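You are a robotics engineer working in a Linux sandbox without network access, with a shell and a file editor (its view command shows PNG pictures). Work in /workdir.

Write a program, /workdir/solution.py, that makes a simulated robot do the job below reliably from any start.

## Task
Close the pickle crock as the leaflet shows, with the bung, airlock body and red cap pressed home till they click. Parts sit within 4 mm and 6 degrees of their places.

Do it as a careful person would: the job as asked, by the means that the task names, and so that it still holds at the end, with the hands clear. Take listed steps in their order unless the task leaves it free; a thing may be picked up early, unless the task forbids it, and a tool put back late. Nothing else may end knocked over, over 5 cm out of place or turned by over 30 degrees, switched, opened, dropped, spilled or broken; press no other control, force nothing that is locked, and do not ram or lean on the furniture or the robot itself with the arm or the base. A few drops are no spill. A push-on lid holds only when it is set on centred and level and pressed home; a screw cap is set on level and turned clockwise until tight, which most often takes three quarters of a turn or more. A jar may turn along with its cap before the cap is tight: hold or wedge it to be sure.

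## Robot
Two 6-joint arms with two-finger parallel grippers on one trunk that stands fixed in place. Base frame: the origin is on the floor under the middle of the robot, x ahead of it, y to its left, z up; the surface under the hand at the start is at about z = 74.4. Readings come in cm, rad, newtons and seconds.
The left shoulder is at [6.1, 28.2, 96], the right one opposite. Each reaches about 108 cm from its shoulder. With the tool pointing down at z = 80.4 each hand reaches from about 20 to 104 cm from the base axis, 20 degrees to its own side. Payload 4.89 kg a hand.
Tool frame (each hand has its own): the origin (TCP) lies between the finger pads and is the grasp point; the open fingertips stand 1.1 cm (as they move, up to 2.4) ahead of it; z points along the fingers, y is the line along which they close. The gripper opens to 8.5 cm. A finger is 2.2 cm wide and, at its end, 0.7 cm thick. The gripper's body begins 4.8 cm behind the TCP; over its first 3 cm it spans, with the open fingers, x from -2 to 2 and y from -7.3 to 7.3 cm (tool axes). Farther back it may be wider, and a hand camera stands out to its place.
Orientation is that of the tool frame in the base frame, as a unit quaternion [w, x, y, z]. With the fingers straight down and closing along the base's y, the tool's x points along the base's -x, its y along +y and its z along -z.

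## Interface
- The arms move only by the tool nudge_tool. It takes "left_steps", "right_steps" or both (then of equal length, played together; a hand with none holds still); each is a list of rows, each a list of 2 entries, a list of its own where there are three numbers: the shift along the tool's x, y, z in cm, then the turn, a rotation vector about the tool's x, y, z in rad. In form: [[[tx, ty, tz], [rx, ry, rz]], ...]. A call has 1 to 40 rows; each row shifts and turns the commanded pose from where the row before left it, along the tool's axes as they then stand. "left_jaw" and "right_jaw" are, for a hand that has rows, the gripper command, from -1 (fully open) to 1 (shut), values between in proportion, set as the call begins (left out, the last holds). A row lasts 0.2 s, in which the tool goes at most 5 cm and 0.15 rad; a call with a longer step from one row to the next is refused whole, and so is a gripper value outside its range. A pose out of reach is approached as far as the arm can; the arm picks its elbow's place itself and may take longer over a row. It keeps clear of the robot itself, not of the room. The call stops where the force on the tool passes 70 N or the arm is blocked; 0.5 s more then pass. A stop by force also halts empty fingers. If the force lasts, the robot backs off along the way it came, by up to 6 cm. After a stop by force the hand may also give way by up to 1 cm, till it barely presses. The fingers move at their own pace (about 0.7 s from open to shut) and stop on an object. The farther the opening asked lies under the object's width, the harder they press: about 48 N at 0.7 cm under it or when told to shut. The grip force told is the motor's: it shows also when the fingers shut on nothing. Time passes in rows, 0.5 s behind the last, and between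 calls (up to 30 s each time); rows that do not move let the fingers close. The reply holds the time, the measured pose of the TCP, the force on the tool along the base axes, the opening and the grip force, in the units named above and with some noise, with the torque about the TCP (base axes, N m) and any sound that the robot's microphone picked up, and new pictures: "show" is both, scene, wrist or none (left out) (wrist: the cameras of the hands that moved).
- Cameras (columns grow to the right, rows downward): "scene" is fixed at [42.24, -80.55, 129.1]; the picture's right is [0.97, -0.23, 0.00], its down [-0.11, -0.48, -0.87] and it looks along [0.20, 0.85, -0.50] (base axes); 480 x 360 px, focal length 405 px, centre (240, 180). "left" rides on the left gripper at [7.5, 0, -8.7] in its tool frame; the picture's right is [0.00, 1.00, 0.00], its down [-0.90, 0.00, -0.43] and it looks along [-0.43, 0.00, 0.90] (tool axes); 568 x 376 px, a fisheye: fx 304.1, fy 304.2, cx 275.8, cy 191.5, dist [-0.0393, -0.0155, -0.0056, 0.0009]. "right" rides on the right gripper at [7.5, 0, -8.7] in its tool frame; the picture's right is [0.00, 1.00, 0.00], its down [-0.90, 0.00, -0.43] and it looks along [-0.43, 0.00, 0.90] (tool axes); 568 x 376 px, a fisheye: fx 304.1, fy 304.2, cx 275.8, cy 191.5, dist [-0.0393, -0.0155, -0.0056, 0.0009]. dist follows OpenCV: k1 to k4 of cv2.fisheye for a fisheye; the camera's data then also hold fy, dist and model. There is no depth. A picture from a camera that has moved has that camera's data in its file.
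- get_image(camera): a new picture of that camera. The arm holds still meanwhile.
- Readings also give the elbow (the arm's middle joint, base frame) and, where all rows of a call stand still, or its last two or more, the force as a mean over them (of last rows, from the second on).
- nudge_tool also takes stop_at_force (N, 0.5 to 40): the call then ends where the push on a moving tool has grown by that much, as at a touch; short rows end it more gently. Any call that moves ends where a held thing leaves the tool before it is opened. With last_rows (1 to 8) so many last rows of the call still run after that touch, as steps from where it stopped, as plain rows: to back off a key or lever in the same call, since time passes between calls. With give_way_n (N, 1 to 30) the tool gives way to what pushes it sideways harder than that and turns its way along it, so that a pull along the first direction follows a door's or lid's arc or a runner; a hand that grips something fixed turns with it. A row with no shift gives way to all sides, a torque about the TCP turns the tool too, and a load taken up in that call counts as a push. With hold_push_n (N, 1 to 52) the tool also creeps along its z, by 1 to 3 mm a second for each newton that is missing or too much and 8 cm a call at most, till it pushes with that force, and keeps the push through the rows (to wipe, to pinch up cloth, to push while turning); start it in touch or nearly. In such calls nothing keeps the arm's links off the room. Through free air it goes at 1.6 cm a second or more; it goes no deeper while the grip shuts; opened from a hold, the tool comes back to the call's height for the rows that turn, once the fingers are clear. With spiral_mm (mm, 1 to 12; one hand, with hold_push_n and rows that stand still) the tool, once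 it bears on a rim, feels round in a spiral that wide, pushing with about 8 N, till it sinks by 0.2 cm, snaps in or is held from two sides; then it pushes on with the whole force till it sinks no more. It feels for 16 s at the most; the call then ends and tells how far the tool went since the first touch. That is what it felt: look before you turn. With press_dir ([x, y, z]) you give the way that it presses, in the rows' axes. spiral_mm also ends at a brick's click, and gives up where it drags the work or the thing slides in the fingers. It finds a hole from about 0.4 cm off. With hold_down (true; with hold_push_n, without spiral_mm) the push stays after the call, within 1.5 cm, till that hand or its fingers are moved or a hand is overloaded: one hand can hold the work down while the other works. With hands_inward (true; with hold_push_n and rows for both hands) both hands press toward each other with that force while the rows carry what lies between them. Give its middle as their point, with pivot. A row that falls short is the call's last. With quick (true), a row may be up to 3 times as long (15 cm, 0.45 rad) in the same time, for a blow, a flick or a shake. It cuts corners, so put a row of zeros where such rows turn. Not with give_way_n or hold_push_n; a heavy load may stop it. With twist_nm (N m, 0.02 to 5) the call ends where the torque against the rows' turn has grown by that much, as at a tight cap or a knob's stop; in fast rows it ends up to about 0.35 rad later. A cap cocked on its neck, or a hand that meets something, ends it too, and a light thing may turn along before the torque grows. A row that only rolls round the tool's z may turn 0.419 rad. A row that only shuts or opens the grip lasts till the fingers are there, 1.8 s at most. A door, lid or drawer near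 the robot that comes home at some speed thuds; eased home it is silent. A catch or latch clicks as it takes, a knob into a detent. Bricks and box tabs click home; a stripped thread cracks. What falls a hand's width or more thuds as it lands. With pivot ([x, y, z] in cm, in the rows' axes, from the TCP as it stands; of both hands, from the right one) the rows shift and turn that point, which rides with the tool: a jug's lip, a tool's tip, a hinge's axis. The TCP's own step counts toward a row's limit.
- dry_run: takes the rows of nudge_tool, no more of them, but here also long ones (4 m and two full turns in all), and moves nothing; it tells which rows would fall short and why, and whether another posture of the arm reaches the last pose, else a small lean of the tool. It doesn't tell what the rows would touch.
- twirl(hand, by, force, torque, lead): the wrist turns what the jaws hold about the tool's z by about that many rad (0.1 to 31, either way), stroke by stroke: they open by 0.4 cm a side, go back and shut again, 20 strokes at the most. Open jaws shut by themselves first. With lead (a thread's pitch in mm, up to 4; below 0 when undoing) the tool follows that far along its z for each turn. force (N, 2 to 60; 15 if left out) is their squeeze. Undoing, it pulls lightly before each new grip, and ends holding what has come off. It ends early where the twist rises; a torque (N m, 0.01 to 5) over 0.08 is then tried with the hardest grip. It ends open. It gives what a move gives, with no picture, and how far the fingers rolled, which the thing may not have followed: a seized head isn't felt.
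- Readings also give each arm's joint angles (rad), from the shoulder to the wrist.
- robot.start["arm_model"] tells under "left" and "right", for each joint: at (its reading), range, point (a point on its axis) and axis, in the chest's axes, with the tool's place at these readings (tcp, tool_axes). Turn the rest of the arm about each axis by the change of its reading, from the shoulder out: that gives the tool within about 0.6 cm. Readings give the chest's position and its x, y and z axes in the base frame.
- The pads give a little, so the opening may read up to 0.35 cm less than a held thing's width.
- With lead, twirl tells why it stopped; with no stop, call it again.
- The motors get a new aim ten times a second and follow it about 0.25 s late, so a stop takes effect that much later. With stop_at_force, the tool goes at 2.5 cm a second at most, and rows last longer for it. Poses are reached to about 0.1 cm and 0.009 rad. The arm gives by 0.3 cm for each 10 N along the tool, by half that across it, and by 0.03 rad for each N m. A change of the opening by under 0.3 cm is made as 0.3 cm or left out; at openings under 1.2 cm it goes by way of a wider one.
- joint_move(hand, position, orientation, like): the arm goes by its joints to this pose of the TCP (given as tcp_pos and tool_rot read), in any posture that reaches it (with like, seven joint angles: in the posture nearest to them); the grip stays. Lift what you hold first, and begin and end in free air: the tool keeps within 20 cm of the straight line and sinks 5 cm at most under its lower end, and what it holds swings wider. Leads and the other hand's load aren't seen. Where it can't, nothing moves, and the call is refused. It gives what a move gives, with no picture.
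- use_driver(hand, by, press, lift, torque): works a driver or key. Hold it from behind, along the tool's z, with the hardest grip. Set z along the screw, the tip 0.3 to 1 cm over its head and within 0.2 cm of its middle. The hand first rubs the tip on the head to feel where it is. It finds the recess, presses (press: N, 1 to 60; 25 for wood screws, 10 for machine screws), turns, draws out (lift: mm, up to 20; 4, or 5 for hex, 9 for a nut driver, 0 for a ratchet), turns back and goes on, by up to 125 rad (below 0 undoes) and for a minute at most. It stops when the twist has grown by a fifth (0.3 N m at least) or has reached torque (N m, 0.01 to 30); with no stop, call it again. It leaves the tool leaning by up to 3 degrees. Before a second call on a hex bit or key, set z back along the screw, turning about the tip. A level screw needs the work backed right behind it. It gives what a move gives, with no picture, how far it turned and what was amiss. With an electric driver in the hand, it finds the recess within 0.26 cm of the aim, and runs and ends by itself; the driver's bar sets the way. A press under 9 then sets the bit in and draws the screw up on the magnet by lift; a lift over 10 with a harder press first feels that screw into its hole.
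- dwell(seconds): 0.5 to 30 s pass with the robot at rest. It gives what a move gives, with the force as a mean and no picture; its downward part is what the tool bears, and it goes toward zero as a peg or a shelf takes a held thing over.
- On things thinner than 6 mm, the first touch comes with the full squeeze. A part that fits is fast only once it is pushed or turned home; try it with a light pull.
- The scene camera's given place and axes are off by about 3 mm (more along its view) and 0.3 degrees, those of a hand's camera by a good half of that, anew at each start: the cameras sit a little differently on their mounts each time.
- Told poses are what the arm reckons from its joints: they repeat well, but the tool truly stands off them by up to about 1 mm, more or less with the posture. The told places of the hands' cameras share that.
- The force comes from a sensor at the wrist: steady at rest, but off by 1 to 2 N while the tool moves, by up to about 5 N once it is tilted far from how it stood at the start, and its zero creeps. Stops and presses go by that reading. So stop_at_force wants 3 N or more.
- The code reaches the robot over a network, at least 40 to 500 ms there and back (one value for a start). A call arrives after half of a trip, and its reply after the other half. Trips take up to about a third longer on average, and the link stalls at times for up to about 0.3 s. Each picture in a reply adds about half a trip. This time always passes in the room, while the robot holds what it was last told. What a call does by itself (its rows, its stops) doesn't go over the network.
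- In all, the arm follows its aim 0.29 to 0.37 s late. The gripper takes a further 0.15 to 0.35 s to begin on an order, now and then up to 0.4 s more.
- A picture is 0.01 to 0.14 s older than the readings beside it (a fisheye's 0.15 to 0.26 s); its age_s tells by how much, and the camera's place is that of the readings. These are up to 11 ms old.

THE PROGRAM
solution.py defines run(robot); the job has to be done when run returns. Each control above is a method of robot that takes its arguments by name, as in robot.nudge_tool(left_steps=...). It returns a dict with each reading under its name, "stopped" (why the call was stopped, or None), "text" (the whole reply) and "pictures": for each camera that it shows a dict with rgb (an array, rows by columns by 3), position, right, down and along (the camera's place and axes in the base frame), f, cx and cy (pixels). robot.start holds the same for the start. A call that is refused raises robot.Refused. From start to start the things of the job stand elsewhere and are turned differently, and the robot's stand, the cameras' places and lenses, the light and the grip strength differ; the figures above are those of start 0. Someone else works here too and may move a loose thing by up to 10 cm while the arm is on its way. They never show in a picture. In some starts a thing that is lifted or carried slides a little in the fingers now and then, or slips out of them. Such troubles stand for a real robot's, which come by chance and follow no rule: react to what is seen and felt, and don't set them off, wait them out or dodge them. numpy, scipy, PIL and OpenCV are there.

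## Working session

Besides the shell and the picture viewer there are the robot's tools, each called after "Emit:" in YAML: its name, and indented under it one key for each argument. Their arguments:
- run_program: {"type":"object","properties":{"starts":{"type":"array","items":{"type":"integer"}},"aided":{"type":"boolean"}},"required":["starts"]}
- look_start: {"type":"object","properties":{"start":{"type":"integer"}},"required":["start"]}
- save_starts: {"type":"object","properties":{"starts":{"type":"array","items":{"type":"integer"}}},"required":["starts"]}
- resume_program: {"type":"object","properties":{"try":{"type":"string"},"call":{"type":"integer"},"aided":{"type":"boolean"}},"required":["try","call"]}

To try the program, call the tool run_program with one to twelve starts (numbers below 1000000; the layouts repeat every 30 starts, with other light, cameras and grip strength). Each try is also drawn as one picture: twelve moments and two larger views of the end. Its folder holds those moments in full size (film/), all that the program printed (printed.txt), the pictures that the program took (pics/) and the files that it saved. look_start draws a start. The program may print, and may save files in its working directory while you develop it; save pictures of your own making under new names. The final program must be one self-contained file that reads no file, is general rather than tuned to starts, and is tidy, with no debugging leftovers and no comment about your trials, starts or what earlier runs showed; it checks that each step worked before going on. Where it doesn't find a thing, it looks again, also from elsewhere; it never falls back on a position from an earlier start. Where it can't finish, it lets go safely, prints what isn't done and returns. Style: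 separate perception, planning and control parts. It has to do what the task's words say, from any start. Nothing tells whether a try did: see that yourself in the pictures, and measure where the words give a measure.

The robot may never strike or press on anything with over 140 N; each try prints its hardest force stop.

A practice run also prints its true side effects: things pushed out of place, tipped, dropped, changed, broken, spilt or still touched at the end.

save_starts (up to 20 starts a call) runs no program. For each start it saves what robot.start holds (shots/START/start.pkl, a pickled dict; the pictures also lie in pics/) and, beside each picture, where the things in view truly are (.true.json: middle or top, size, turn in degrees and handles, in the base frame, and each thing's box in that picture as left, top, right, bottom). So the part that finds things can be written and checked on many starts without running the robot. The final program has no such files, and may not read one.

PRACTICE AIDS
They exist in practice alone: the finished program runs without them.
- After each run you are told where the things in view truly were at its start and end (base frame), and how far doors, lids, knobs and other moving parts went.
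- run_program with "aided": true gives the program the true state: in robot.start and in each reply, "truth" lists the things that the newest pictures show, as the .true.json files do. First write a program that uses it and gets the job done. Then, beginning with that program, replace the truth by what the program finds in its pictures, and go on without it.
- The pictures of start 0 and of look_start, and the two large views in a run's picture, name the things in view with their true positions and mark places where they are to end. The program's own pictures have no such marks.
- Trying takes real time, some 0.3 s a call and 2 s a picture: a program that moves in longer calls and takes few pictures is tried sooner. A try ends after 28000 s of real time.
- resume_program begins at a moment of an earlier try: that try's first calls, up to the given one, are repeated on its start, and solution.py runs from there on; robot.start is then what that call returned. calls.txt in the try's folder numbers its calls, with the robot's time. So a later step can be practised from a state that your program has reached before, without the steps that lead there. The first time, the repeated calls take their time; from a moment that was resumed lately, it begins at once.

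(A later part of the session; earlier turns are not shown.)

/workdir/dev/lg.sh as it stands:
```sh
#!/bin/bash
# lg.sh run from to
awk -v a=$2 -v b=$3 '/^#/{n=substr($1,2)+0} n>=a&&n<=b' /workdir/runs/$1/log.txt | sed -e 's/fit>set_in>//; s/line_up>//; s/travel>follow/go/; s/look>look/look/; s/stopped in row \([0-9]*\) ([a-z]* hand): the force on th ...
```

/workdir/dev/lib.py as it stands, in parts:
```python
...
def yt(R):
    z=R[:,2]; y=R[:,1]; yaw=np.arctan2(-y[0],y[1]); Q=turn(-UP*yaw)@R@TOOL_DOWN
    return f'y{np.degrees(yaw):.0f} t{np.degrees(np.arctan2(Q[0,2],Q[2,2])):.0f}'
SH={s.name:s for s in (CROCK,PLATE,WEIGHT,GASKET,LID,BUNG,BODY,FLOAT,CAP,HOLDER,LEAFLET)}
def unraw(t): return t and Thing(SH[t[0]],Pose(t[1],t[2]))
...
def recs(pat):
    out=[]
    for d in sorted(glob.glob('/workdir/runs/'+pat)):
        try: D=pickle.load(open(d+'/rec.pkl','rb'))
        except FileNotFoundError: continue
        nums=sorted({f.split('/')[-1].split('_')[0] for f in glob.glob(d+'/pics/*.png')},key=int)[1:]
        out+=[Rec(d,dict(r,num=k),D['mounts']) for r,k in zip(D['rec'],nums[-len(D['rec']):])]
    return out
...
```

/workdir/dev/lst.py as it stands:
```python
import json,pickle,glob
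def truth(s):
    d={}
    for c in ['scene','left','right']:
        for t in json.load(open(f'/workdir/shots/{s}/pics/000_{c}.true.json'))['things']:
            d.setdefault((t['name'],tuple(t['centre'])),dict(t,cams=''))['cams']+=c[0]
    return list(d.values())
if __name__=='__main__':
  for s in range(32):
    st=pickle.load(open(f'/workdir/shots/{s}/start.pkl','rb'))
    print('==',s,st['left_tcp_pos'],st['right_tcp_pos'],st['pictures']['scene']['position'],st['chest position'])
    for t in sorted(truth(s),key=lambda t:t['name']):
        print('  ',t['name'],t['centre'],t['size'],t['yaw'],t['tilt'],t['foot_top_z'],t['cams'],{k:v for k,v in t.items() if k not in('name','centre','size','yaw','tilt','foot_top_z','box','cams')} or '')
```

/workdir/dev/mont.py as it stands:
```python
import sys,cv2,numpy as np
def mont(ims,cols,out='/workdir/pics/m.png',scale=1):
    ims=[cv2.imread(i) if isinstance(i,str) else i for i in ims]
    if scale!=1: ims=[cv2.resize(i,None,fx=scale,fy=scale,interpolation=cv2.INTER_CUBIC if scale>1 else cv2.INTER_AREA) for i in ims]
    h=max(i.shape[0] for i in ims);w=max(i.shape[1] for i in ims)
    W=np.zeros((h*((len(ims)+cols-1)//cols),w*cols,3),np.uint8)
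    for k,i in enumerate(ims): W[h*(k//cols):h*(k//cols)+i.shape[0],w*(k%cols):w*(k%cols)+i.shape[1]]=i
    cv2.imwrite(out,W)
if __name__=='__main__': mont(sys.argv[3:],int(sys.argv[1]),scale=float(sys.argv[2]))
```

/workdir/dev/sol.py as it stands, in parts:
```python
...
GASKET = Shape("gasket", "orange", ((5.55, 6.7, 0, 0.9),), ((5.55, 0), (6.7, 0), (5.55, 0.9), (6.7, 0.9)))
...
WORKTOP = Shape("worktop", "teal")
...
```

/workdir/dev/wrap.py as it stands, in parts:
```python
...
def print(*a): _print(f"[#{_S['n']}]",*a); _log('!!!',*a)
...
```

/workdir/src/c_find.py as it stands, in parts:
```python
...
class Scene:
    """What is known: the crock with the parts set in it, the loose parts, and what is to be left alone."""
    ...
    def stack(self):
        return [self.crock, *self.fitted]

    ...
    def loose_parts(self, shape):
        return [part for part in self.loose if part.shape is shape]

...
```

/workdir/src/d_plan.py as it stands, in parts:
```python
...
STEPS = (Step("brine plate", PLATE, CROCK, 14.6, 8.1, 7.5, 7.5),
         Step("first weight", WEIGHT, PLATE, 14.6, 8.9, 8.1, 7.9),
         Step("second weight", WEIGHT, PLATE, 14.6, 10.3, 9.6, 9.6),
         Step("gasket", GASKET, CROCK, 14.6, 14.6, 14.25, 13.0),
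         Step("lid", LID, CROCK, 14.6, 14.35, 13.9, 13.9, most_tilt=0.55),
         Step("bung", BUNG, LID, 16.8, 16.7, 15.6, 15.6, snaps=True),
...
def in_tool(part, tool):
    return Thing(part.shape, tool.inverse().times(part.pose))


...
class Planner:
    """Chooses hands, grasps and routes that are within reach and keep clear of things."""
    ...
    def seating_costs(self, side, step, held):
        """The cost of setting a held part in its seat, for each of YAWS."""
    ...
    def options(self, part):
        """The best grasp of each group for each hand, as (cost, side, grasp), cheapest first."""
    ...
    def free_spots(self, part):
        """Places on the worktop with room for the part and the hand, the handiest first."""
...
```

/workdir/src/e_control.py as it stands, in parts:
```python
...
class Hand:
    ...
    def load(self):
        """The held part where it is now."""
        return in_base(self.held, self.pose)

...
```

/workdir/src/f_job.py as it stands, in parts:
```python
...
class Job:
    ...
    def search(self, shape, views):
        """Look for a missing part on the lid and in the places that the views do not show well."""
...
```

Emit:
run_program:
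  starts: [2,3,5,6,7,8,9,10,11,12]
  aided: true

```text
start 2: the program ran to its end; ended at 385 s after 167 calls; force stops 0; side effects: none; picture: runs/012_start2/film.png
truly, at the start (base frame, cm): pickle crock middle [75.6, -3.5, 81.4], turned -83.0 degrees; brine plate middle [59.5, 12.9, 76.6], turned -107.0 degrees; crock weight middle [53.2, 27.0, 74.9], turned 130.0 degrees; crock weight middle [95.1, 14.6, 74.9], turned -88.0 degrees; crock gasket middle [79.2, 21.6, 74.5], turned -120.0 degrees; crock lid middle [75.3, -22.6, 75.5], turned -99.0 degrees; airlock float middle [41.3, -15.9, 75.7], turned 136.0 degrees; rubber bung middle [51.1, 3.8, 75.3], turned 110.0 degrees; airlock body middle [76.4, -34.8, 75.8], turned -6.0 degrees; airlock cap middle [42.1, -33.6, 74.8], turned 19.0 degrees; airlock holder middle [63.4, -33.9, 75.3], turned -99.0 degrees
truly, at the end (base frame, cm): pickle crock middle [75.6, -3.5, 81.4], turned -83.0 degrees; brine plate middle [75.4, -3.4, 84.1], turned -92.0 degrees; crock weight middle [75.5, -3.4, 84.6], turned 100.0 degrees; crock weight middle [75.4, -3.4, 82.9], turned -103.0 degrees; crock gasket middle [75.5, -3.3, 87.5], turned -136.0 degrees; crock lid middle [75.7, -3.5, 89.4], turned -84.0 degrees; airlock float middle [75.7, -3.5, 95.0], turned 132.0 degrees; rubber bung middle [75.7, -3.5, 90.9], turned 92.0 degrees; airlock body middle [75.7, -3.5, 93.8], turned -151.0 degrees; airlock cap middle [75.7, -3.5, 97.2], turned 50.0 degrees
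[#167] The crock is closed.

start 3: the program ran to its end; ended at 437 s after 182 calls; force stops 0; side effects: none; picture: runs/012_start3/film.png
truly, at the start (base frame, cm): pickle crock middle [67.9, 0.3, 82.2], turned 163.0 degrees; brine plate middle [64.5, 21.0, 77.4], turned -135.0 degrees; crock weight middle [64.3, 35.4, 75.7], turned -16.0 degrees; crock weight middle [87.8, 39.3, 75.7], turned -133.0 degrees; crock gasket middle [84.6, 21.9, 75.3], turned 110.0 degrees; crock lid middle [90.6, -15.7, 76.3], turned -169.0 degrees; airlock float middle [54.0, -25.7, 76.5], turned -63.0 degrees; rubber bung middle [90.1, -27.1, 76.1], turned 69.0 degrees; airlock body middle [87.0, 3.9, 76.6], turned -160.0 degrees; airlock cap middle [51.3, -9.8, 75.6], turned 6.0 degrees
truly, at the end (base frame, cm): pickle crock middle [67.9, 0.3, 82.2], turned 163.0 degrees; crock gasket middle [67.9, 0.4, 88.3], turned 94.0 degrees; crock lid middle [68.0, 0.3, 90.2], turned -154.0 degrees; rubber bung middle [68.0, 0.3, 91.7], turned 99.0 degrees; airlock body middle [68.0, 0.3, 94.6], turned 164.0 degrees; airlock cap middle [68.0, 0.3, 98.0], turned 21.0 degrees
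[#182] The crock is closed.

start 5: the program ran to its end; ended at 724 s after 181 calls; force stops 0; side effects: none; picture: runs/012_start5/film.png
truly, at the start (base frame, cm): pickle crock middle [66.2, -10.8, 82.0], turned 107.0 degrees; brine plate middle [67.1, 14.9, 77.2], turned -49.0 degrees; crock weight middle [58.0, 27.8, 75.5], turned 64.0 degrees; crock weight middle [70.0, 43.8, 75.5], turned 165.0 degrees; crock gasket middle [85.7, 27.6, 75.1], turned 25.0 degrees; crock lid middle [89.9, -15.3, 76.1], turned -79.0 degrees; airlock float middle [79.9, 14.0, 76.3], turned 107.0 degrees; rubber bung middle [62.0, -23.9, 75.9], turned 102.0 degrees; airlock body middle [92.7, -30.5, 76.4], turned 62.0 degrees; airlock cap middle [68.7, -42.8, 75.4], turned 116.0 degrees; airlock holder middle [82.1, -29.0, 75.9], turned -84.0 degrees
truly, at the end (base frame, cm): pickle crock middle [66.2, -10.8, 82.0], turned 107.0 degrees; crock gasket middle [85.7, 27.6, 75.1], turned 25.0 degrees; crock lid middle [89.9, -15.3, 76.1], turned -79.0 degrees; airlock float middle [79.9, 14.0, 76.3], turned 107.0 degrees; rubber bung middle [62.0, -23.9, 75.9], turned 102.0 degrees; airlock body middle [92.7, -30.5, 76.4], turned 62.0 degrees; airlock cap middle [68.7, -42.8, 75.4], turned 116.0 degrees
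[#50] Looking again: neither hand can take the gasket where it lies.
[#60] Looking again: neither hand can take the gasket where it lies.
[#70] Looking again: neither hand can take the gasket where it lies.
[#80] Looking again: neither hand can take the gasket where it lies.
[#90] Looking again: neither hand can take the gasket where it lies.
[#100] Looking again: neither hand can take the gasket where it lies.
[#110] Looking again: neither hand can take the gasket where it lies.
[#120] Looking again: neither hand can take the gasket where it lies.
[#130] Looking again: neither hand can take the gasket where it lies.
[#140] Looking again: neither hand can take the gasket where it lies.
[#150] Looking again: neither hand can take the gasket where it lies.
[#160] Looking again: neither hand can take the gasket where it lies.
[#170] Looking again: neither hand can take the gasket where it lies.
[#180] Looking again: neither hand can take the gasket where it lies.
[#181] Not done: gasket, lid, bung, airlock body, float, red cap.

start 6: the program ran to its end; ended at 390 s after 173 calls; force stops 0; side effects: none; picture: runs/012_start6/film.png
truly, at the start (base frame, cm): pickle crock middle [58.1, -20.5, 81.5], turned -108.0 degrees; brine plate middle [57.7, 3.6, 76.7], turned 106.0 degrees; crock weight middle [71.1, -6.4, 75.1], turned -100.0 degrees; crock weight middle [74.1, 9.1, 75.1], turned 79.0 degrees; crock gasket middle [88.0, -0.3, 74.7], turned 87.0 degrees; crock lid middle [80.1, -39.4, 75.7], turned -101.0 degrees; airlock float middle [71.7, -20.1, 75.8], turned -129.0 degrees; rubber bung middle [63.8, -59.7, 75.5], turned 111.0 degrees; airlock body middle [81.3, -26.9, 76.0], turned 90.0 degrees; airlock cap middle [51.4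, -43.7, 74.9], turned -1.0 degrees; airlock holder middle [67.8, -50.2, 75.4], turned -101.0 degrees
truly, at the end (base frame, cm): pickle crock middle [58.1, -20.5, 81.5], turned -108.0 degrees; crock gasket middle [58.1, -20.4, 87.7], turned 42.0 degrees; crock lid middle [58.0, -20.5, 89.6], turned -71.0 degrees; airlock float middle [58.1, -20.5, 95.1], turned -36.0 degrees; rubber bung middle [58.1, -20.5, 91.1], turned -158.0 degrees; airlock body middle [58.1, -20.5, 93.9], turned 58.0 degrees; airlock cap middle [58.1, -20.5, 97.3], turned 29.0 degrees
[#173] The crock is closed.

start 7: the program ran to its end; ended at 404 s after 185 calls; force stops 0; side effects: none; picture: runs/012_start7/film.png
truly, at the start (base frame, cm): pickle crock middle [78.1, 20.7, 80.8], turned -77.0 degrees; brine plate middle [67.1, 39.6, 76.0], turned -74.0 degrees; crock weight middle [52.0, 27.1, 74.4], turned 78.0 degrees; crock weight middle [61.4, 52.8, 74.4], turned -139.0 degrees; crock gasket middle [82.7, 42.7, 74.0], turned 16.0 degrees; crock lid middle [88.0, 3.6, 75.0], turned -158.0 degrees; airlock float middle [58.2, 3.7, 75.1], turned -74.0 degrees; rubber bung middle [72.6, 31.3, 74.8], turned -167.0 degrees; airlock body middle [62.9, -13.4, 75.3], turned 157.0 degrees; airlock cap middle [65.9, 12.5, 74.2], turned 151.0 degrees
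truly, at the end (base frame, cm): pickle crock middle [78.1, 20.7, 80.8], turned -77.0 degrees; crock gasket middle [78.1, 20.8, 87.0], turned 5.0 degrees; crock lid middle [78.2, 20.7, 88.9], turned -143.0 degrees; rubber bung middle [78.2, 20.7, 90.4], turned -165.0 degrees; airlock body middle [78.2, 20.7, 93.2], turned -166.0 degrees; airlock cap middle [78.2, 20.7, 96.7], turned 76.0 degrees
[#56] Looking again: the gasket slipped out of the fingers.
[#185] The crock is closed.

start 8: the program ran to its end; ended at 511 s after 206 calls; force stops 0; side effects: none; picture: runs/012_start8/film.png
truly, at the start (base frame, cm): pickle crock middle [74.0, -11.5, 81.1], turned 6.0 degrees; brine plate middle [62.6, 14.6, 76.3], turned -54.0 degrees; crock weight middle [58.9, -2.1, 74.6], turned -18.0 degrees; crock weight middle [81.0, 29.1, 74.6], turned -142.0 degrees; crock gasket middle [83.3, 11.8, 74.2], turned -87.0 degrees; crock lid middle [88.3, -44.5, 75.2], turned -31.0 degrees; airlock float middle [57.1, -10.2, 75.4], turned 56.0 degrees; rubber bung middle [71.6, -51.9, 75.0], turned -30.0 degrees; airlock body middle [87.3, -26.8, 75.5], turned -57.0 degrees; airlock cap middle [49.6, -18.3, 74.5], turned -151.0 degrees; airlock holder middle [71.2, -39.8, 75.0], turned -97.0 degrees
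truly, at the end (base frame, cm): pickle crock middle [74.0, -11.5, 81.1], turned 6.0 degrees; crock gasket middle [74.0, -11.4, 87.2], turned -100.0 degrees; crock lid middle [74.1, -11.5, 89.1], turned 0.0 degrees; rubber bung middle [74.1, -11.5, 90.6], turned 0.0 degrees; airlock body middle [74.1, -11.5, 93.5], turned 166.0 degrees; airlock cap middle [74.1, -11.5, 96.9], turned -152.0 degrees
[#58] Looking again: the gasket slipped out of the fingers.
[#206] The crock is closed.

start 9: the program ran to its end; ended at 379 s after 168 calls; force stops 0; side effects: none; picture: runs/012_start9/film.png
truly, at the start (base frame, cm): pickle crock middle [71.6, 3.4, 81.2], turned 176.0 degrees; brine plate middle [49.8, 11.9, 76.4], turned 47.0 degrees; crock weight middle [49.9, 34.2, 74.8], turned 5.0 degrees; crock weight middle [77.9, 42.5, 74.8], turned 109.0 degrees; crock gasket middle [80.6, 20.8, 74.4], turned -86.0 degrees; crock lid middle [84.6, -14.5, 75.4], turned -88.0 degrees; airlock float middle [62.9, -25.7, 75.5], turned 79.0 degrees; rubber bung middle [83.8, 6.4, 75.2], turned 156.0 degrees; airlock body middle [54.4, -29.2, 75.7], turned 52.0 degrees; airlock cap middle [54.4, -0.4, 74.6], turned -46.0 degrees; airlock holder middle [72.5, -26.4, 75.1], turned -90.0 degrees
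truly, at the end (base frame, cm): pickle crock middle [71.6, 3.4, 81.2], turned 176.0 degrees; crock gasket middle [71.6, 3.5, 87.4], turned -101.0 degrees; crock lid middle [71.7, 3.4, 89.3], turned -74.0 degrees; airlock float middle [71.8, 3.3, 94.9], turned 95.0 degrees; rubber bung middle [71.7, 3.4, 90.8], turned -176.0 degrees; airlock body middle [71.7, 3.4, 93.6], turned 59.0 degrees; airlock cap middle [71.7, 3.4, 97.1], turned -31.0 degrees
[#168] The crock is closed.

start 10: the program ran to its end; ended at 567 s after 209 calls; force stops 0; side effects: none; picture: runs/012_start10/film.png
truly, at the start (base frame, cm): pickle crock middle [63.0, 14.2, 81.1], turned 108.0 degrees; brine plate middle [71.3, 33.1, 76.3], turned 92.0 degrees; crock weight middle [76.7, 49.5, 74.6], turned 62.0 degrees; crock weight middle [52.3, 42.5, 74.6], turned 161.0 degrees; crock gasket middle [87.0, 36.3, 74.2], turned -80.0 degrees; crock lid middle [85.8, 17.5, 75.2], turned 177.0 degrees; airlock float middle [72.1, 4.3, 75.4], turned 36.0 degrees; rubber bung middle [87.7, 0.5, 75.0], turned 18.0 degrees; airlock body middle [82.4, -23.9, 75.5], turned -164.0 degrees; airlock cap middle [100.7, -0.9, 74.5], turned -72.0 degrees
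truly, at the end (base frame, cm): pickle crock middle [63.0, 14.2, 81.1], turned 108.0 degrees; crock lid middle [63.0, 14.2, 89.1], turned 179.0 degrees; airlock float middle [63.1, 14.2, 94.7], turned -14.0 degrees; rubber bung middle [63.0, 14.2, 90.6], turned 69.0 degrees; airlock body middle [63.0, 14.2, 93.5], turned -137.0 degrees; airlock cap middle [63.0, 14.2, 96.9], turned -53.0 degrees
[#107] Looking again: the bung slipped out of the fingers.
[#209] The crock is closed.

start 11: the program ran to its end; ended at 329 s after 157 calls; force stops 0; side effects: none; picture: runs/012_start11/film.png
truly, at the start (base frame, cm): pickle crock middle [57.2, 0.2, 82.2], turned -23.0 degrees; brine plate middle [65.6, 16.9, 77.4], turned 140.0 degrees; crock weight middle [90.4, 27.7, 75.7], turned -2.0 degrees; crock weight middle [81.4, 31.3, 75.7], turned 129.0 degrees; crock gasket middle [84.6, 10.8, 75.3], turned -102.0 degrees; crock lid middle [81.1, -27.5, 76.3], turned -3.0 degrees; airlock float middle [71.6, -4.8, 76.5], turned 23.0 degrees; rubber bung middle [84.8, -4.7, 76.1], turned 74.0 degrees; airlock body middle [60.9, -24.9, 76.7], turned -85.0 degrees; airlock cap middle [69.0, -13.3, 75.6], turned 131.0 degrees; airlock holder middle [66.3, -34.6, 76.1], turned -103.0 degrees
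truly, at the end (base frame, cm): pickle crock middle [57.2, 0.2, 82.2], turned -23.0 degrees; brine plate middle [57.2, 0.2, 84.9], turned 125.0 degrees; crock weight middle [57.3, 0.3, 85.4], turned -32.0 degrees; crock weight middle [57.2, 0.2, 83.7], turned 100.0 degrees; crock gasket middle [57.2, 0.1, 88.3], turned -117.0 degrees; crock lid middle [57.3, 0.2, 90.2], turned 27.0 degrees; airlock float middle [57.5, 0.3, 95.8], turned 22.0 degrees; rubber bung middle [57.3, 0.2, 91.8], turned 88.0 degrees; airlock body middle [57.3, 0.1, 94.6], turned -135.0 degrees; airlock cap middle [57.3, 0.1, 98.0], turned 146.0 degrees
[#157] The crock is closed.

start 12: the program ran to its end; ended at 466 s after 200 calls; force stops 0; side effects: none; picture: runs/012_start12/film.png
truly, at the start (base frame, cm): pickle crock middle [83.5, -18.2, 80.4], turned 78.0 degrees; brine plate middle [51.9, 11.4, 75.6], turned 36.0 degrees; crock weight middle [78.4, 18.7, 74.0], turned 166.0 degrees; crock weight middle [94.9, 13.9, 74.0], turned -125.0 degrees; crock gasket middle [78.9, 1.8, 73.6], turned -80.0 degrees; crock lid middle [81.5, -35.1, 74.6], turned -105.0 degrees; airlock float middle [70.5, -22.5, 74.7], turned -68.0 degrees; rubber bung middle [56.2, -25.7, 74.4], turned -177.0 degrees; airlock body middle [70.3, -12.2, 74.9], turned -45.0 degrees; airlock cap middle [44.2, -37.1, 73.8], turned 156.0 degrees; airlock holder middle [66.7, -44.3, 74.3], turned -105.0 degrees
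truly, at the end (base frame, cm): pickle crock middle [83.5, -18.1, 80.4], turned 78.0 degrees; crock weight middle [83.4, -17.9, 83.7], turned 151.0 degrees; crock gasket middle [83.5, -18.0, 86.6], turned -99.0 degrees; crock lid middle [83.5, -18.1, 88.5], turned -90.0 degrees; airlock float middle [83.6, -18.1, 94.0], turned -115.0 degrees; rubber bung middle [83.5, -18.1, 90.0], turned -162.0 degrees; airlock body middle [83.5, -18.1, 92.8], turned -151.0 degrees; airlock cap middle [83.5, -18.1, 96.2], turned -174.0 degrees
[#200] The crock is closed.
```

```bash
cd /workdir/dev && grep read_scene ../runs/012_start5/log.txt | head -2; cat >> lib.py <<'E'
SH[WORKTOP.name]=WORKTOP
def planner_of(r):
    s=int(r.d.split('start')[-1])%30
    P=Planner(pickle.load(open(f'/workdir/shots/{s}/start.pkl','rb')))
    P.scene=Scene(r.stack[0],r.stack[1:],r.loose,[unraw(t) for t in r.fixtures]); return P
E
cat > q3.py <<'E'
from lib import *
r=[r for r in recs('012_start5') if r.n<=50][-1]; P=planner_of(r)
g=P.scene.loose_parts(GASKET)[0]
print([(t.shape.name,t.pose.p,np.degrees(np.arctan2(t.pose.R[1,0],t.pose.R[0,0])).round()) for t in P.scene.fixtures])
print([(t['name'],t['centre'],t['yaw']) for t in truth(5) if 'leaf' in t['name']])
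for c,s,gr in P.options(g)[:30]: print(round(c,2),s,yt(gr.R),gr.p,P.seating_costs(s,STEPS[3],in_tool(g,gr)).min())
print(P.free_spots(g))
E
python q3.py
cat > ft.py <<'E'
import glob,re,sys,collections,numpy as np
O=collections.defaultdict(list)
for f in sorted(glob.glob(f'/workdir/runs/{sys.argv[1]}/log.txt')):
    name=''
    for l in open(f):
        m=re.search(r'find_in_hand ([a-z ]+)@',l)
        if m: name=m[1]
        m=re.search(r'foot\[(.*)\]',l)
        if m and 'set_in' in l or m and 'press_home' in l:
            v=np.array(m[1].split(),float); n=name+('2' if name=='weight' and v[2]>9 else '')
            if 'TOUCH' in l: O[n,'touch'].append(v)
            if 'snap' in l or 'click' in l: O[n,'click'].append(v)
            if 'spiral' in l: print(f[-16:-8],l[:150])
        if 'ease_aside' in l: print(f[-16:-8],name,l[:170].strip())
np.set_printoptions(precision=2,suppress=True)
for k in sorted(O): a=np.array(O[k]); print(k,len(a),'z',np.sort(a[:,2]),'lat',np.hypot(a[:,0],a[:,1]).max().round(2))
E
python ft.py '012*'
```

```text
    read_scene table 74.53 crock[ 66.1 -10.8]; asket[85.9 27.7]; lid[85.9 27.7]; plate[67.2 14.9]; eight[58.1 27.9]; eight[70.2 44. ]; d cap[ 68.7 -42.9]; float[80. 14.]; bung[ 61.9 -23.9];  body[ 92.6 -30.4]L90; rktop[38.7 -1.2]; aflet[98.3 12. ]; older[ 82.4 -29.2]
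    read_scene table 74.66 crock[ 66.1 -10.8]; plate[ 66.2 -10.7]; eight[ 66.3 -10.8]; eight[ 66.4 -10.8]; asket[85.8 27.7]; lid[85.8 27.7]; d cap[ 68.7 -42.8]; float[79.8 14.1]; bung[ 61.9 -23.9];  body[ 92.5 -30.4]L90; rktop[38.7 -1.2]; aflet[98.3 11.9]; older[ 82.4 -29.2]
[('worktop', array([38.697, -1.192, 74.533]), np.float64(6.0)), ('leaflet', array([98.3  , 12.019, 74.533]), np.float64(4.0)), ('airlock holder', array([ 82.4  , -29.2  ,  74.533]), np.float64(0.0))]
[]
[array([63.748, 16.743, 74.641]), array([58.748, 21.743, 74.641]), array([56.248, 14.243, 74.641]), array([66.248, 24.243, 74.641]), array([53.748, 26.743, 74.641]), array([61.248, 29.243, 74.641]), array([71.248, 19.243, 74.641]), array([ 58.748, -35.757,  74.641])]
2_start3 #143 t350.3 l attempt>fit>set_in>push>nudge n8 {'hold_push_n': 8.0, 'spiral_mm': 4} [66.98, 0.75, 96.48] F [0.6, -1.1, 0.7] w 3.36 47.7  stopped in ro
2_start8 #162 t412.0 l attempt>fit>set_in>push>nudge n8 {'hold_push_n': 8.0, 'spiral_mm': 4} [73.27, -11.0, 95.74] F [-1.2, -1.2, 1.0] w 3.41 50.5  stopped in 
2_start9 red cap #163 t369.3 l attempt>fit>ease_aside>nudge n5  [71.65, 3.5, 98.96] F [3.6, -2.2, 1.1] w 4.28 49.8    foot[ 0.13 -0.   22.49]
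('airlock body', 'click') 9 z [15.99 16.11 16.11 16.18 16.18 16.19 16.2  16.22 16.27] lat 0.16
('airlock body', 'touch') 21 z [16.1  16.28 16.3  16.31 16.32 16.34 16.37 16.4  17.83 17.89 17.92 17.95
 17.97 17.97 17.98 18.01 18.03 18.07 18.1  18.14 18.14] lat 0.28
('brine plate', 'touch') 10 z [7.48 7.51 7.54 7.55 7.57 7.58 7.58 7.59 7.6  7.61] lat 0.1
('bung', 'click') 9 z [15.31 15.34 15.46 15.51 15.59 15.59 15.61 15.63 15.63] lat 0.19
('bung', 'touch') 18 z [16.15 16.19 16.2  16.2  16.2  16.21 16.21 16.23 16.24 16.24 16.27 16.3
 16.35 16.35 16.39 16.43 16.46 16.48] lat 0.17
('float', 'touch') 10 z [21.06 21.07 21.11 21.14 21.14 21.14 21.16 21.3  21.69 21.69] lat 0.33
('gasket', 'touch') 9 z [14.22 14.23 14.25 14.26 14.27 14.27 14.29 14.33 14.45] lat 0.1
('lid', 'touch') 11 z [13.87 13.87 13.96 14.01 14.01 14.06 14.06 14.09 14.15 14.61 14.63] lat 0.09
('red cap', 'click') 9 z [22.07 22.37 22.43 22.46 22.47 22.48 22.48 22.49 22.49] lat 0.24
('red cap', 'touch') 11 z [22.49 22.53 22.59 22.59 22.59 22.62 22.64 22.64 23.19 23.28 23.3 ] lat 0.19
('weight', 'touch') 10 z [7.98 7.98 7.99 8.06 8.08 8.11 8.12 8.16 8.16 8.16] lat 0.25
('weight2', 'touch') 10 z [9.66 9.67 9.68 9.69 9.7  9.74 9.76 9.76 9.76 9.76] lat 0.3
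```

```bash
cd /workdir/dev && sed -i 's/s\/fit>set_in>\/\/;/s\/>nudge\/\/; s\/attempt>\/\/; s\/fit>set_in>\/\/; s\/ t[0-9.]* \/ \/;/' lg.sh && ./lg.sh 012_start3 130 150 175; echo; ./lg.sh 012_start8 150 168 175
```

```text
#130 l move n1 [67.04, 0.6, 99.98] F [0.5, -2.0, -0.7] w 3.36 47.9 foot[ 0.06 -0.08 19.77]
#131 l lower n4 [67.09, 0.58, 98.86] F [0.7, -1.6, -0.7] w 3.36 47.4 foot[ 0.11 -0.1 18.65]
#132 l lower n10 [67.11, 0.67, 98.18] F [-0.6, -0.6, 0.6] w 3.36 47.6 TOUCH5 foot[ 0.16 -0.01 17.98]
#133 l lower n8 [67.1, 0.68, 98.17] F [1.5, -1.9, -0.5] w 3.36 48.0 TOUCH3 foot[ 0.17 -0.02 17.97]
#134 l push n8 {'hold_push_n': 15.0} [66.95, 0.75, 98.04] F [-3.7, 1.7, 13.7] w 3.36 47.3 foot[ 0.07 0.05 17.85]
#135 l rise n4 [67.18, 0.66, 100.26] F [1.5, -1.3, -1.8] w 3.36 47.5 foot[ 0.25 -0.02 20.06]
#136 l go n1 [67.07, 0.71, 100.29] F [1.8, -1.7, -1.2] w 3.36 47.6 foot[ 0.09 0.04 20.08]
#137 l look n2 [67.08, 0.7, 100.29] F [1.7, -1.7, -1.1] w 3.36 47.7 foot[ 0.1 0.03 20.08]
 in_hand airlock body@[68.03 0.15 98.53] lean0 ERR[-0.07 -0.05 0.03] tt1 moved[-0. -0. -0.] sc0.42
 near crock@[67.91 0.13 82.16] lean0 ERR[ 0.01 -0.17 -0.04] tt0 moved[-0.01 0. 0.01] sc0.48
 near bung@[68.15 0.05 91.71] lean0 ERR[ 0.15 -0.25 0.01] tt1 moved[ 0.07 -0.03 0. ] sc0.42
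#138 l move n1 [67.21, 0.52, 100.03] F [1.3, -1.2, -1.0] w 3.36 47.3 foot[ 0.24 -0.15 19.81]
#139 l lower n4 [67.16, 0.57, 98.93] F [0.4, -1.0, -1.4] w 3.36 48.0 foot[ 0.19 -0.1 18.71]
#140 l lower n10 [67.21, 0.66, 98.24] F [0.8, -0.9, -0.7] w 3.36 47.9 TOUCH4 foot[ 0.27 -0.07 18.03]
#141 l lower n8 [67.18, 0.67, 98.22] F [0.5, -0.9, -0.5] w 3.36 47.4 TOUCH3 foot[ 0.24 -0.06 18.01]
#142 l push n8 {'hold_push_n': 15.0} [67.04, 0.77, 98.05] F [-4.2, 1.2, 15.6] w 3.36 48.1 foot[ 0.15 0.02 17.85]
#143 l push n8 {'hold_push_n': 8.0, 'spiral_mm': 4} [66.98, 0.75, 96.48] F [0.6, -1.1, 0.7] w 3.36 47.7 stopped in row 8 (left hand): it sank and bears again, or is held from 
#144 l lower n1 [66.95, 0.76, 96.48] F [1.5, -1.3, 0.5] w 3.36 47.4 TOUCH1 foot[ 0.05 0.01 16.28]
#145 l fit>press_home>push n8 {'hold_push_n': 15.0} [66.91, 0.79, 96.3] F [-0.4, -0.1, 14.7] w 3.36 47.8 snap foot[ 0.05 0.03 16.11]
#146 l fit>let_go n2 [66.92, 0.79, 96.31] F [1.4, -0.8, -1.1] w 4.38 0.0 
#147 l fit>rise n6 [66.95, 0.8, 101.84] F [0.6, -1.6, -1.7] w 4.38 0.1 
#148 l fit>follow n1 [67.22, 0.67, 101.84] F [0.4, -1.6, -1.5] w 8.5 0.1 
#149 l fit>look n2 [67.22, 0.66, 101.84] F [0.4, -1.7, -1.7] w 8.5 0.2 
 near crock@[68.16 -0.28 81.89] lean0 ERR[ 0.26 -0.58 -0.31] tt0 moved[ 0.26 -0.41 -0.27] sc0.40
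 near airlock body@[68.34 -0.11 94.29] lean0 ERR[ 0.34 -0.41 -0.31] tt0 moved[-0.07 0.25 0. ] sc0.29
#150 l pick>go n15 [54.13, -25.97, 84.7] F [0.6, -0.1, -0.4] w 3.81 0.1 

#150 l lower n10 [73.37, -11.03, 97.48] F [-1.5, -0.9, -0.7] w 3.41 39.7 TOUCH5 foot[ 0.1 0.03 18.14]
#151 l lower n8 [73.36, -11.03, 97.48] F [-1.3, -0.7, -0.9] w 3.41 39.7 TOUCH3 foot[ 0.09 0.02 18.14]
#152 l push n2 [73.36, -11.04, 97.49] F [-0.8, -0.8, -1.1] w 3.41 50.0 foot[ 0.09 0.01 18.15]
#153 l push n8 {'hold_push_n': 15.0} [73.23, -10.95, 97.32] F [-6.3, 3.6, 13.5] w 3.41 50.0 foot[-0.02 0.12 17.98]
#154 l rise n4 [73.43, -11.12, 99.39] F [-0.8, -1.0, -1.1] w 3.41 50.0 foot[ 0.14 -0.04 20.04]
#155 l go n1 [73.36, -10.96, 99.44] F [-0.8, -0.9, -1.3] w 3.41 50.6 foot[ 0.11 0.1 20.1 ]
#156 l look n2 [73.36, -10.97, 99.45] F [-0.7, -1.3, -1.5] w 3.41 50.4 foot[ 0.11 0.09 20.11]
 in_hand airlock body@[ 74.09 -11.39 97.46] lean0 ERR[-0.11 0.11 0.16] tt0 moved[-0. -0. -0.] sc0.47
 near crock@[ 74. -11.48 81.05] lean0 ERR[ 0. 0.02 -0.05] tt0 moved[ 0.01 -0.01 0.01] sc0.44
 near bung@[ 74.21 -11.57 90.6 ] lean0 ERR[ 0.11 -0.07 0. ] tt0 moved[ 0.11 -0.1 0. ] sc0.58
#157 l move n1 [73.48, -11.18, 99.16] F [-1.1, -1.2, -1.2] w 3.41 50.1 foot[ 0.23 -0.12 19.82]
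#158 l lower n4 [73.45, -11.16, 98.01] F [-1.3, -1.3, -0.7] w 3.41 50.0 foot[ 0.2 -0.1 18.67]
#159 l lower n10 [73.49, -11.12, 97.45] F [-1.9, -1.3, -0.7] w 3.41 50.0 TOUCH4 foot[ 0.19 -0.03 18.1 ]
#160 l lower n8 [73.46, -11.11, 97.42] F [-1.6, -0.9, -0.7] w 3.41 50.2 TOUCH3 foot[ 0.16 -0.02 18.07]
#161 l push n8 {'hold_push_n': 15.0} [73.34, -11.07, 97.35] F [-5.4, 2.1, 14.6] w 3.41 50.3 foot[ 0.09 -0.01 18.01]
#162 l push n8 {'hold_push_n': 8.0, 'spiral_mm': 4} [73.27, -11.0, 95.74] F [-1.2, -1.2, 1.0] w 3.41 50.5 stopped in row 8 (left hand): it sank and bears again, or is held fro
#163 l lower n2 [73.25, -10.99, 95.74] F [-1.0, -1.1, 0.5] w 3.41 50.3 TOUCH2 foot[ 0.02 0. 16.4 ]
#164 l fit>press_home>push n8 {'hold_push_n': 15.0} [73.24, -10.99, 95.7] F [-3.4, 0.4, 15.9] w 3.41 50.5 foot[ 0.05 -0.01 16.37]
#165 l fit>press_home>push n8 {'hold_push_n': 28.0} [73.21, -10.96, 95.59] F [-3.6, 0.8, 27.4] w 3.41 50.4 snap foot[ 0.05 -0. 16.27]
#166 l fit>let_go n2 [73.23, -10.98, 95.61] F [-1.1, -1.3, -0.9] w 4.37 0.1 
#167 l fit>rise n6 [73.25, -10.97, 100.61] F [-1.5, -1.1, -1.0] w 4.37 0.1 
#168 l fit>follow n1 [73.45, -11.12, 101.0] F [-1.0, -0.9, -1.2] w 8.49 0.1 
```

```bash
cd /workdir/runs && grep -n -E "TOUCH.*(14\.6[0-9]*|23\.[0-9 ]*|21\.69|21\.3 )\]" 012*/log.txt | grep set_in | cut -c1-40; cd ../dev; cat > e4.py <<'E'
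import glob,re,sys,collections,numpy as np
O=collections.defaultdict(list)
for f in sorted(glob.glob(f'/workdir/runs/{sys.argv[1]}/log.txt')):
    name=''; who=''
    for l in open(f):
        if l[0]=='#': who='held' if 'line_up' in l else 'free' if 'fit>look' in l else 'pick' if 'pick' in l else 'x'
        m=re.search(r'find_in_hand ([a-z ]+)@',l)
        if m: name=m[1]
        m=re.search(r'find_(near|in_hand) ([a-z ]+)@.*ERR\[([^\]]*)\]',l)
        if m and 'None' not in l and who!='x': O[m[2][-6:]+(' in hand' if m[1]=='in_hand' else ''),name[-6:] if who!='pick' else '',who].append(np.array(m[3].split(),float))
np.set_printoptions(precision=2,suppress=True)
for k in sorted(O): a=np.array(O[k]); h=np.hypot(a[:,0],a[:,1]); print(f'{k[0]:15s}{k[1]:7s}{k[2]} {len(a)} lat rms {np.sqrt((h**2).mean()):.2f} max {h.max():.2f}  z {a[:,2].mean():.2f}+-{a[:,2].std():.2f}')
E
python e4.py '012*'
```

```text
012_start10/log.txt:106:#76 t209.3 l att
012_start10/log.txt:107:#77 t210.7 l att
012_start10/log.txt:233:#175 t482.3 r at
012_start10/log.txt:269:#202 t549.1 r at
012_start7/log.txt:236:#175 t384.9 l att
012_start7/log.txt:237:#176 t386.1 l att
012_start8/log.txt:238:#181 t457.1 r att
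012_start8/log.txt:239:#182 t458.5 r att
 plate                pick 10 lat rms 0.11 max 0.17  z -0.12+-0.08
 plate          plate free 10 lat rms 0.11 max 0.17  z -0.04+-0.05
 plate         weight held 20 lat rms 0.12 max 0.22  z -0.05+-0.04
 plate in hand  plate held 10 lat rms 0.10 max 0.18  z 0.01+-0.03
bung                  pick 13 lat rms 0.09 max 0.18  z -0.03+-0.07
bung           bung   free 9 lat rms 0.10 max 0.17  z -0.00+-0.05
bung           k body held 9 lat rms 0.19 max 0.29  z -0.03+-0.03
bung in hand   bung   held 9 lat rms 0.10 max 0.17  z -0.03+-0.08
crock           plate free 10 lat rms 0.11 max 0.22  z -0.04+-0.05
crock           plate held 10 lat rms 0.11 max 0.21  z -0.08+-0.06
crock          bung   free 9 lat rms 0.09 max 0.13  z 0.00+-0.05
crock          bung   held 9 lat rms 0.08 max 0.11  z -0.01+-0.06
crock          ed cap free 9 lat rms 0.09 max 0.15  z -0.02+-0.08
crock          ed cap held 9 lat rms 0.09 max 0.15  z 0.01+-0.05
crock          float  free 9 lat rms 0.10 max 0.16  z -0.07+-0.15
crock          float  held 9 lat rms 0.10 max 0.15  z -0.05+-0.09
crock          gasket free 9 lat rms 0.10 max 0.18  z -0.06+-0.03
crock          gasket held 9 lat rms 0.09 max 0.18  z -0.08+-0.04
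crock          k body free 9 lat rms 0.22 max 0.64  z -0.04+-0.11
crock          k body held 11 lat rms 0.09 max 0.17  z -0.02+-0.06
crock          lid    free 9 lat rms 0.07 max 0.11  z -0.01+-0.06
crock          lid    held 10 lat rms 0.15 max 0.40  z -0.11+-0.10
crock          weight free 20 lat rms 0.10 max 0.20  z -0.05+-0.04
crock          weight held 20 lat rms 0.09 max 0.18  z -0.05+-0.04
ed cap                pick 10 lat rms 0.18 max 0.41  z -0.11+-0.18
ed cap         ed cap free 9 lat rms 0.09 max 0.15  z 0.01+-0.08
ed cap in hand ed cap held 9 lat rms 0.10 max 0.15  z 0.04+-0.05
float                 pick 9 lat rms 0.10 max 0.21  z -0.04+-0.11
float          float  free 9 lat rms 0.11 max 0.18  z -0.09+-0.14
float in hand  float  held 9 lat rms 0.09 max 0.16  z 0.00+-0.12
gasket                pick 11 lat rms 0.09 max 0.17  z -0.04+-0.03
gasket         gasket free 9 lat rms 0.09 max 0.15  z -0.06+-0.04
gasket in hand gasket held 9 lat rms 0.10 max 0.16  z -0.14+-0.05
k body                pick 13 lat rms 0.10 max 0.20  z 0.00+-0.05
k body         ed cap held 9 lat rms 0.09 max 0.16  z -0.01+-0.05
k body         float  held 9 lat rms 0.10 max 0.15  z -0.06+-0.09
k body         k body free 9 lat rms 0.20 max 0.53  z -0.05+-0.11
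k body in hand k body held 11 lat rms 0.11 max 0.18  z 0.05+-0.07
lid                   pick 9 lat rms 0.09 max 0.14  z -0.06+-0.04
lid            bung   held 9 lat rms 0.11 max 0.21  z -0.01+-0.06
lid            lid    free 9 lat rms 0.11 max 0.18  z -0.01+-0.06
lid in hand    lid    held 10 lat rms 0.07 max 0.11  z 0.03+-0.05
weight                pick 23 lat rms 0.09 max 0.18  z -0.03+-0.05
weight         weight free 20 lat rms 0.10 max 0.19  z -0.15+-0.05
weight in hand weight held 20 lat rms 0.09 max 0.17  z -0.05+-0.06
```

```bash
cd /workdir/dev && ./lg.sh 012_start10 73 84 150; ./lg.sh 012_start7 172 181 150;  ./lg.sh 012_start8 178 186 150
```

```text
#73 l look n2 [65.36, 13.49, 95.69] F [0.2, -0.1, -3.9] w 4.07 57.4 
 in_hand lid@[65.34 13.48 93.8 ] lean0 ERR[-0.06 -0.02 0. ] tt0 moved[ 0.06 -0.01 -0.01] sc0.39
 near crock@[63.29 13.93 80.8 ] lean0 ERR[ 0.29 -0.27 -0.3 ] tt0 moved[ 0.33 -0.23 -0.23] sc0.38
#74 l move n3 [63.33, 13.94, 93.16] F [1.1, 0.5, -3.7] w 4.07 57.5 foot[ 0.02 -0.01 16.33]
#75 l lower n4 [63.3, 13.94, 92.04] F [0.0, 1.3, -3.6] w 4.07 58.0 foot[-0.01 -0.01 15.21]
#76 l lower n6 [63.28, 13.98, 91.46] F [0.5, 1.3, -3.5] w 4.07 57.1 TOUCH5 foot[-0.03 0.07 14.63]
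#77 l lower n4 [63.32, 14.0, 91.44] F [-0.4, 1.1, -3.3] w 4.07 56.4 TOUCH2 foot[ 0.02 0.09 14.61]
#78 l rise n4 [63.32, 13.88, 93.4] F [0.6, 0.5, -4.5] w 4.07 56.7 foot[ 0.02 -0.03 16.57]
#79 l go n2 [65.74, 13.33, 95.47] F [0.1, 1.1, -4.2] w 4.07 56.8 
#80 l look n2 [65.74, 13.33, 95.47] F [-0.2, 1.0, -4.2] w 4.07 57.4 
 in_hand lid@[65.74 13.32 93.59] lean4 ERR[-0.06 0.02 -0.01] tt3 moved[-0.03 0. -0.01] sc0.44
 near crock@[62.98 14.17 80.96] lean0 ERR[-0.02 -0.03 -0.14] tt0 moved[-0.31 0.23 0.17] sc0.46
#81 l move n3 [63.13, 14.1, 93.31] F [0.7, 0.4, -3.7] w 4.07 57.4 foot[ 0.02 -0.05 16.32]
#82 l lower n4 [63.15, 14.15, 92.22] F [0.2, 0.5, -3.1] w 4.07 57.0 foot[ 0.04 0. 15.23]
#83 l lower n6 [63.06, 14.17, 90.95] F [0.7, 0.1, -2.6] w 4.07 56.3 TOUCH6 foot[-0.02 0.01 13.96]
#84 l fit>let_go n2 [63.05, 14.18, 90.95] F [0.4, 0.6, -0.8] w 5.11 0.0 
#172 l look n2 [78.25, 20.83, 101.4] F [-0.9, 0.1, -0.2] w 4.24 39.6 foot[ 0.07 0.09 25.34]
 in_hand red cap@[ 78.17 20.84 100.2 ] lean0 ERR[-0.03 0.04 0. ] tt1 moved[ 0.02 0.01 -0.65] sc0.37
 near crock@[78.11 20.74 80.82] lean0 ERR[0.01 0.04 0.02] tt0 moved[-0.01 -0. 0. ] sc0.60
 near airlock body@[78.16 20.79 93.22] lean0 ERR[ 0.06 0.09 -0.08] tt0 moved[0.02 0.01 0. ] sc0.58
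#173 l move n1 [78.22, 20.81, 100.46] F [-0.6, 0.0, 0.4] w 4.24 38.8 foot[ 0.03 0.08 25.05]
#174 l lower n4 [78.26, 20.81, 99.28] F [-0.9, 0.4, 0.2] w 4.24 39.2 foot[ 0.07 0.08 23.87]
#175 l lower n6 [78.27, 20.79, 98.69] F [-0.9, -0.2, 0.7] w 4.24 39.4 TOUCH4 foot[ 0.08 0.06 23.28]
#176 l lower n5 [78.25, 20.79, 98.6] F [0.0, 1.1, -1.1] w 4.24 39.3 TOUCH3 foot[ 0.06 0.06 23.19]
#177 l push n2 [78.26, 20.79, 98.67] F [0.0, 0.9, -0.4] w 4.24 50.7 foot[ 0.07 0.06 23.26]
#178 l push n8 {'hold_push_n': 15.0} [78.24, 20.75, 98.03] F [-1.3, 0.4, 15.4] w 4.24 50.2 foot[ 0.05 0.02 22.62]
#179 l fit>press_home>push n8 {'hold_push_n': 15.0} [78.25, 20.74, 98.03] F [-1.4, 0.6, 15.9] w 4.24 50.1 foot[ 0.06 0.01 22.62]
#180 l fit>press_home>push n8 {'hold_push_n': 28.0} [78.22, 20.75, 97.9] F [-3.4, 1.4, 26.9] w 4.24 50.1 snap foot[ 0.05 0.02 22.49]
#181 l fit>let_go n2 [78.22, 20.75, 97.9] F [0.1, 1.2, -1.3] w 5.2 0.1 
#178 r look n2 [74.14, -11.58, 103.58] F [0.0, -0.1, -1.2] w 2.2 23.8 foot[ 0.16 -0.08 25.24]
 in_hand float@[ 74.17 -11.58 101.06] lean0 ERR[-0.03 -0.08 0.06] tt0 moved[ 0.02 -0.01 -0.44] sc0.51
 near crock@[ 74. -11.65 81.09] lean0 ERR[-0. -0.15 -0.01] tt0 moved[-0.03 -0.16 0.01] sc0.54
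 near airlock body@[ 74.1 -11.65 93.49] lean0 ERR[-0. -0.15 -0.01] tt0 moved[-0.07 0.07 0. ] sc0.54
#179 r move n1 [74.08, -11.68, 102.95] F [0.6, 0.1, -1.0] w 2.2 23.5 foot[ 0.12 -0.03 25.04]
#180 r lower n4 [74.06, -11.65, 101.79] F [-0.5, 0.6, -0.6] w 2.2 23.4 foot[ 0.1 -0. 23.88]
#181 r lower n10 [74.08, -11.66, 99.6] F [0.2, 0.6, 0.4] w 2.2 24.2 TOUCH9 foot[ 0.12 -0.01 21.69]
#182 r lower n4 [74.08, -11.66, 99.6] F [-0.1, 0.3, 0.0] w 2.2 24.3 TOUCH3 foot[ 0.12 -0.01 21.69]
#183 r fit>let_go n2 [74.08, -11.66, 99.6] F [0.3, 0.4, -1.3] w 3.13 0.1 
#184 r fit>rise n6 [74.03, -11.66, 104.7] F [0.0, 0.2, -1.8] w 3.13 0.1 
#185 r fit>follow n1 [74.04, -11.66, 104.67] F [-0.7, 0.0, -0.2] w 8.53 0.0 
#186 r fit>look n2 [74.04, -11.66, 104.67] F [-0.6, -0.4, -0.5] w 8.53 0.0 
 near crock@[ 74.03 -11.66 81.12] lean0 ERR[ 0.03 -0.16 0.02] tt0 moved[ 0.03 -0. 0.03] sc0.55
 on_crock float@[ 74.16 -11.64 94.74] lean0 ERR[ 0.06 -0.14 0.04] tt0 off[0.03 0.02 0.02] sc0.34 col0.96
 near float@[ 74.15 -11.64 94.72] lean0 ERR[ 0.05 -0.14 0.02] tt0 moved[0.02 0.02 0. ] sc0.33
```

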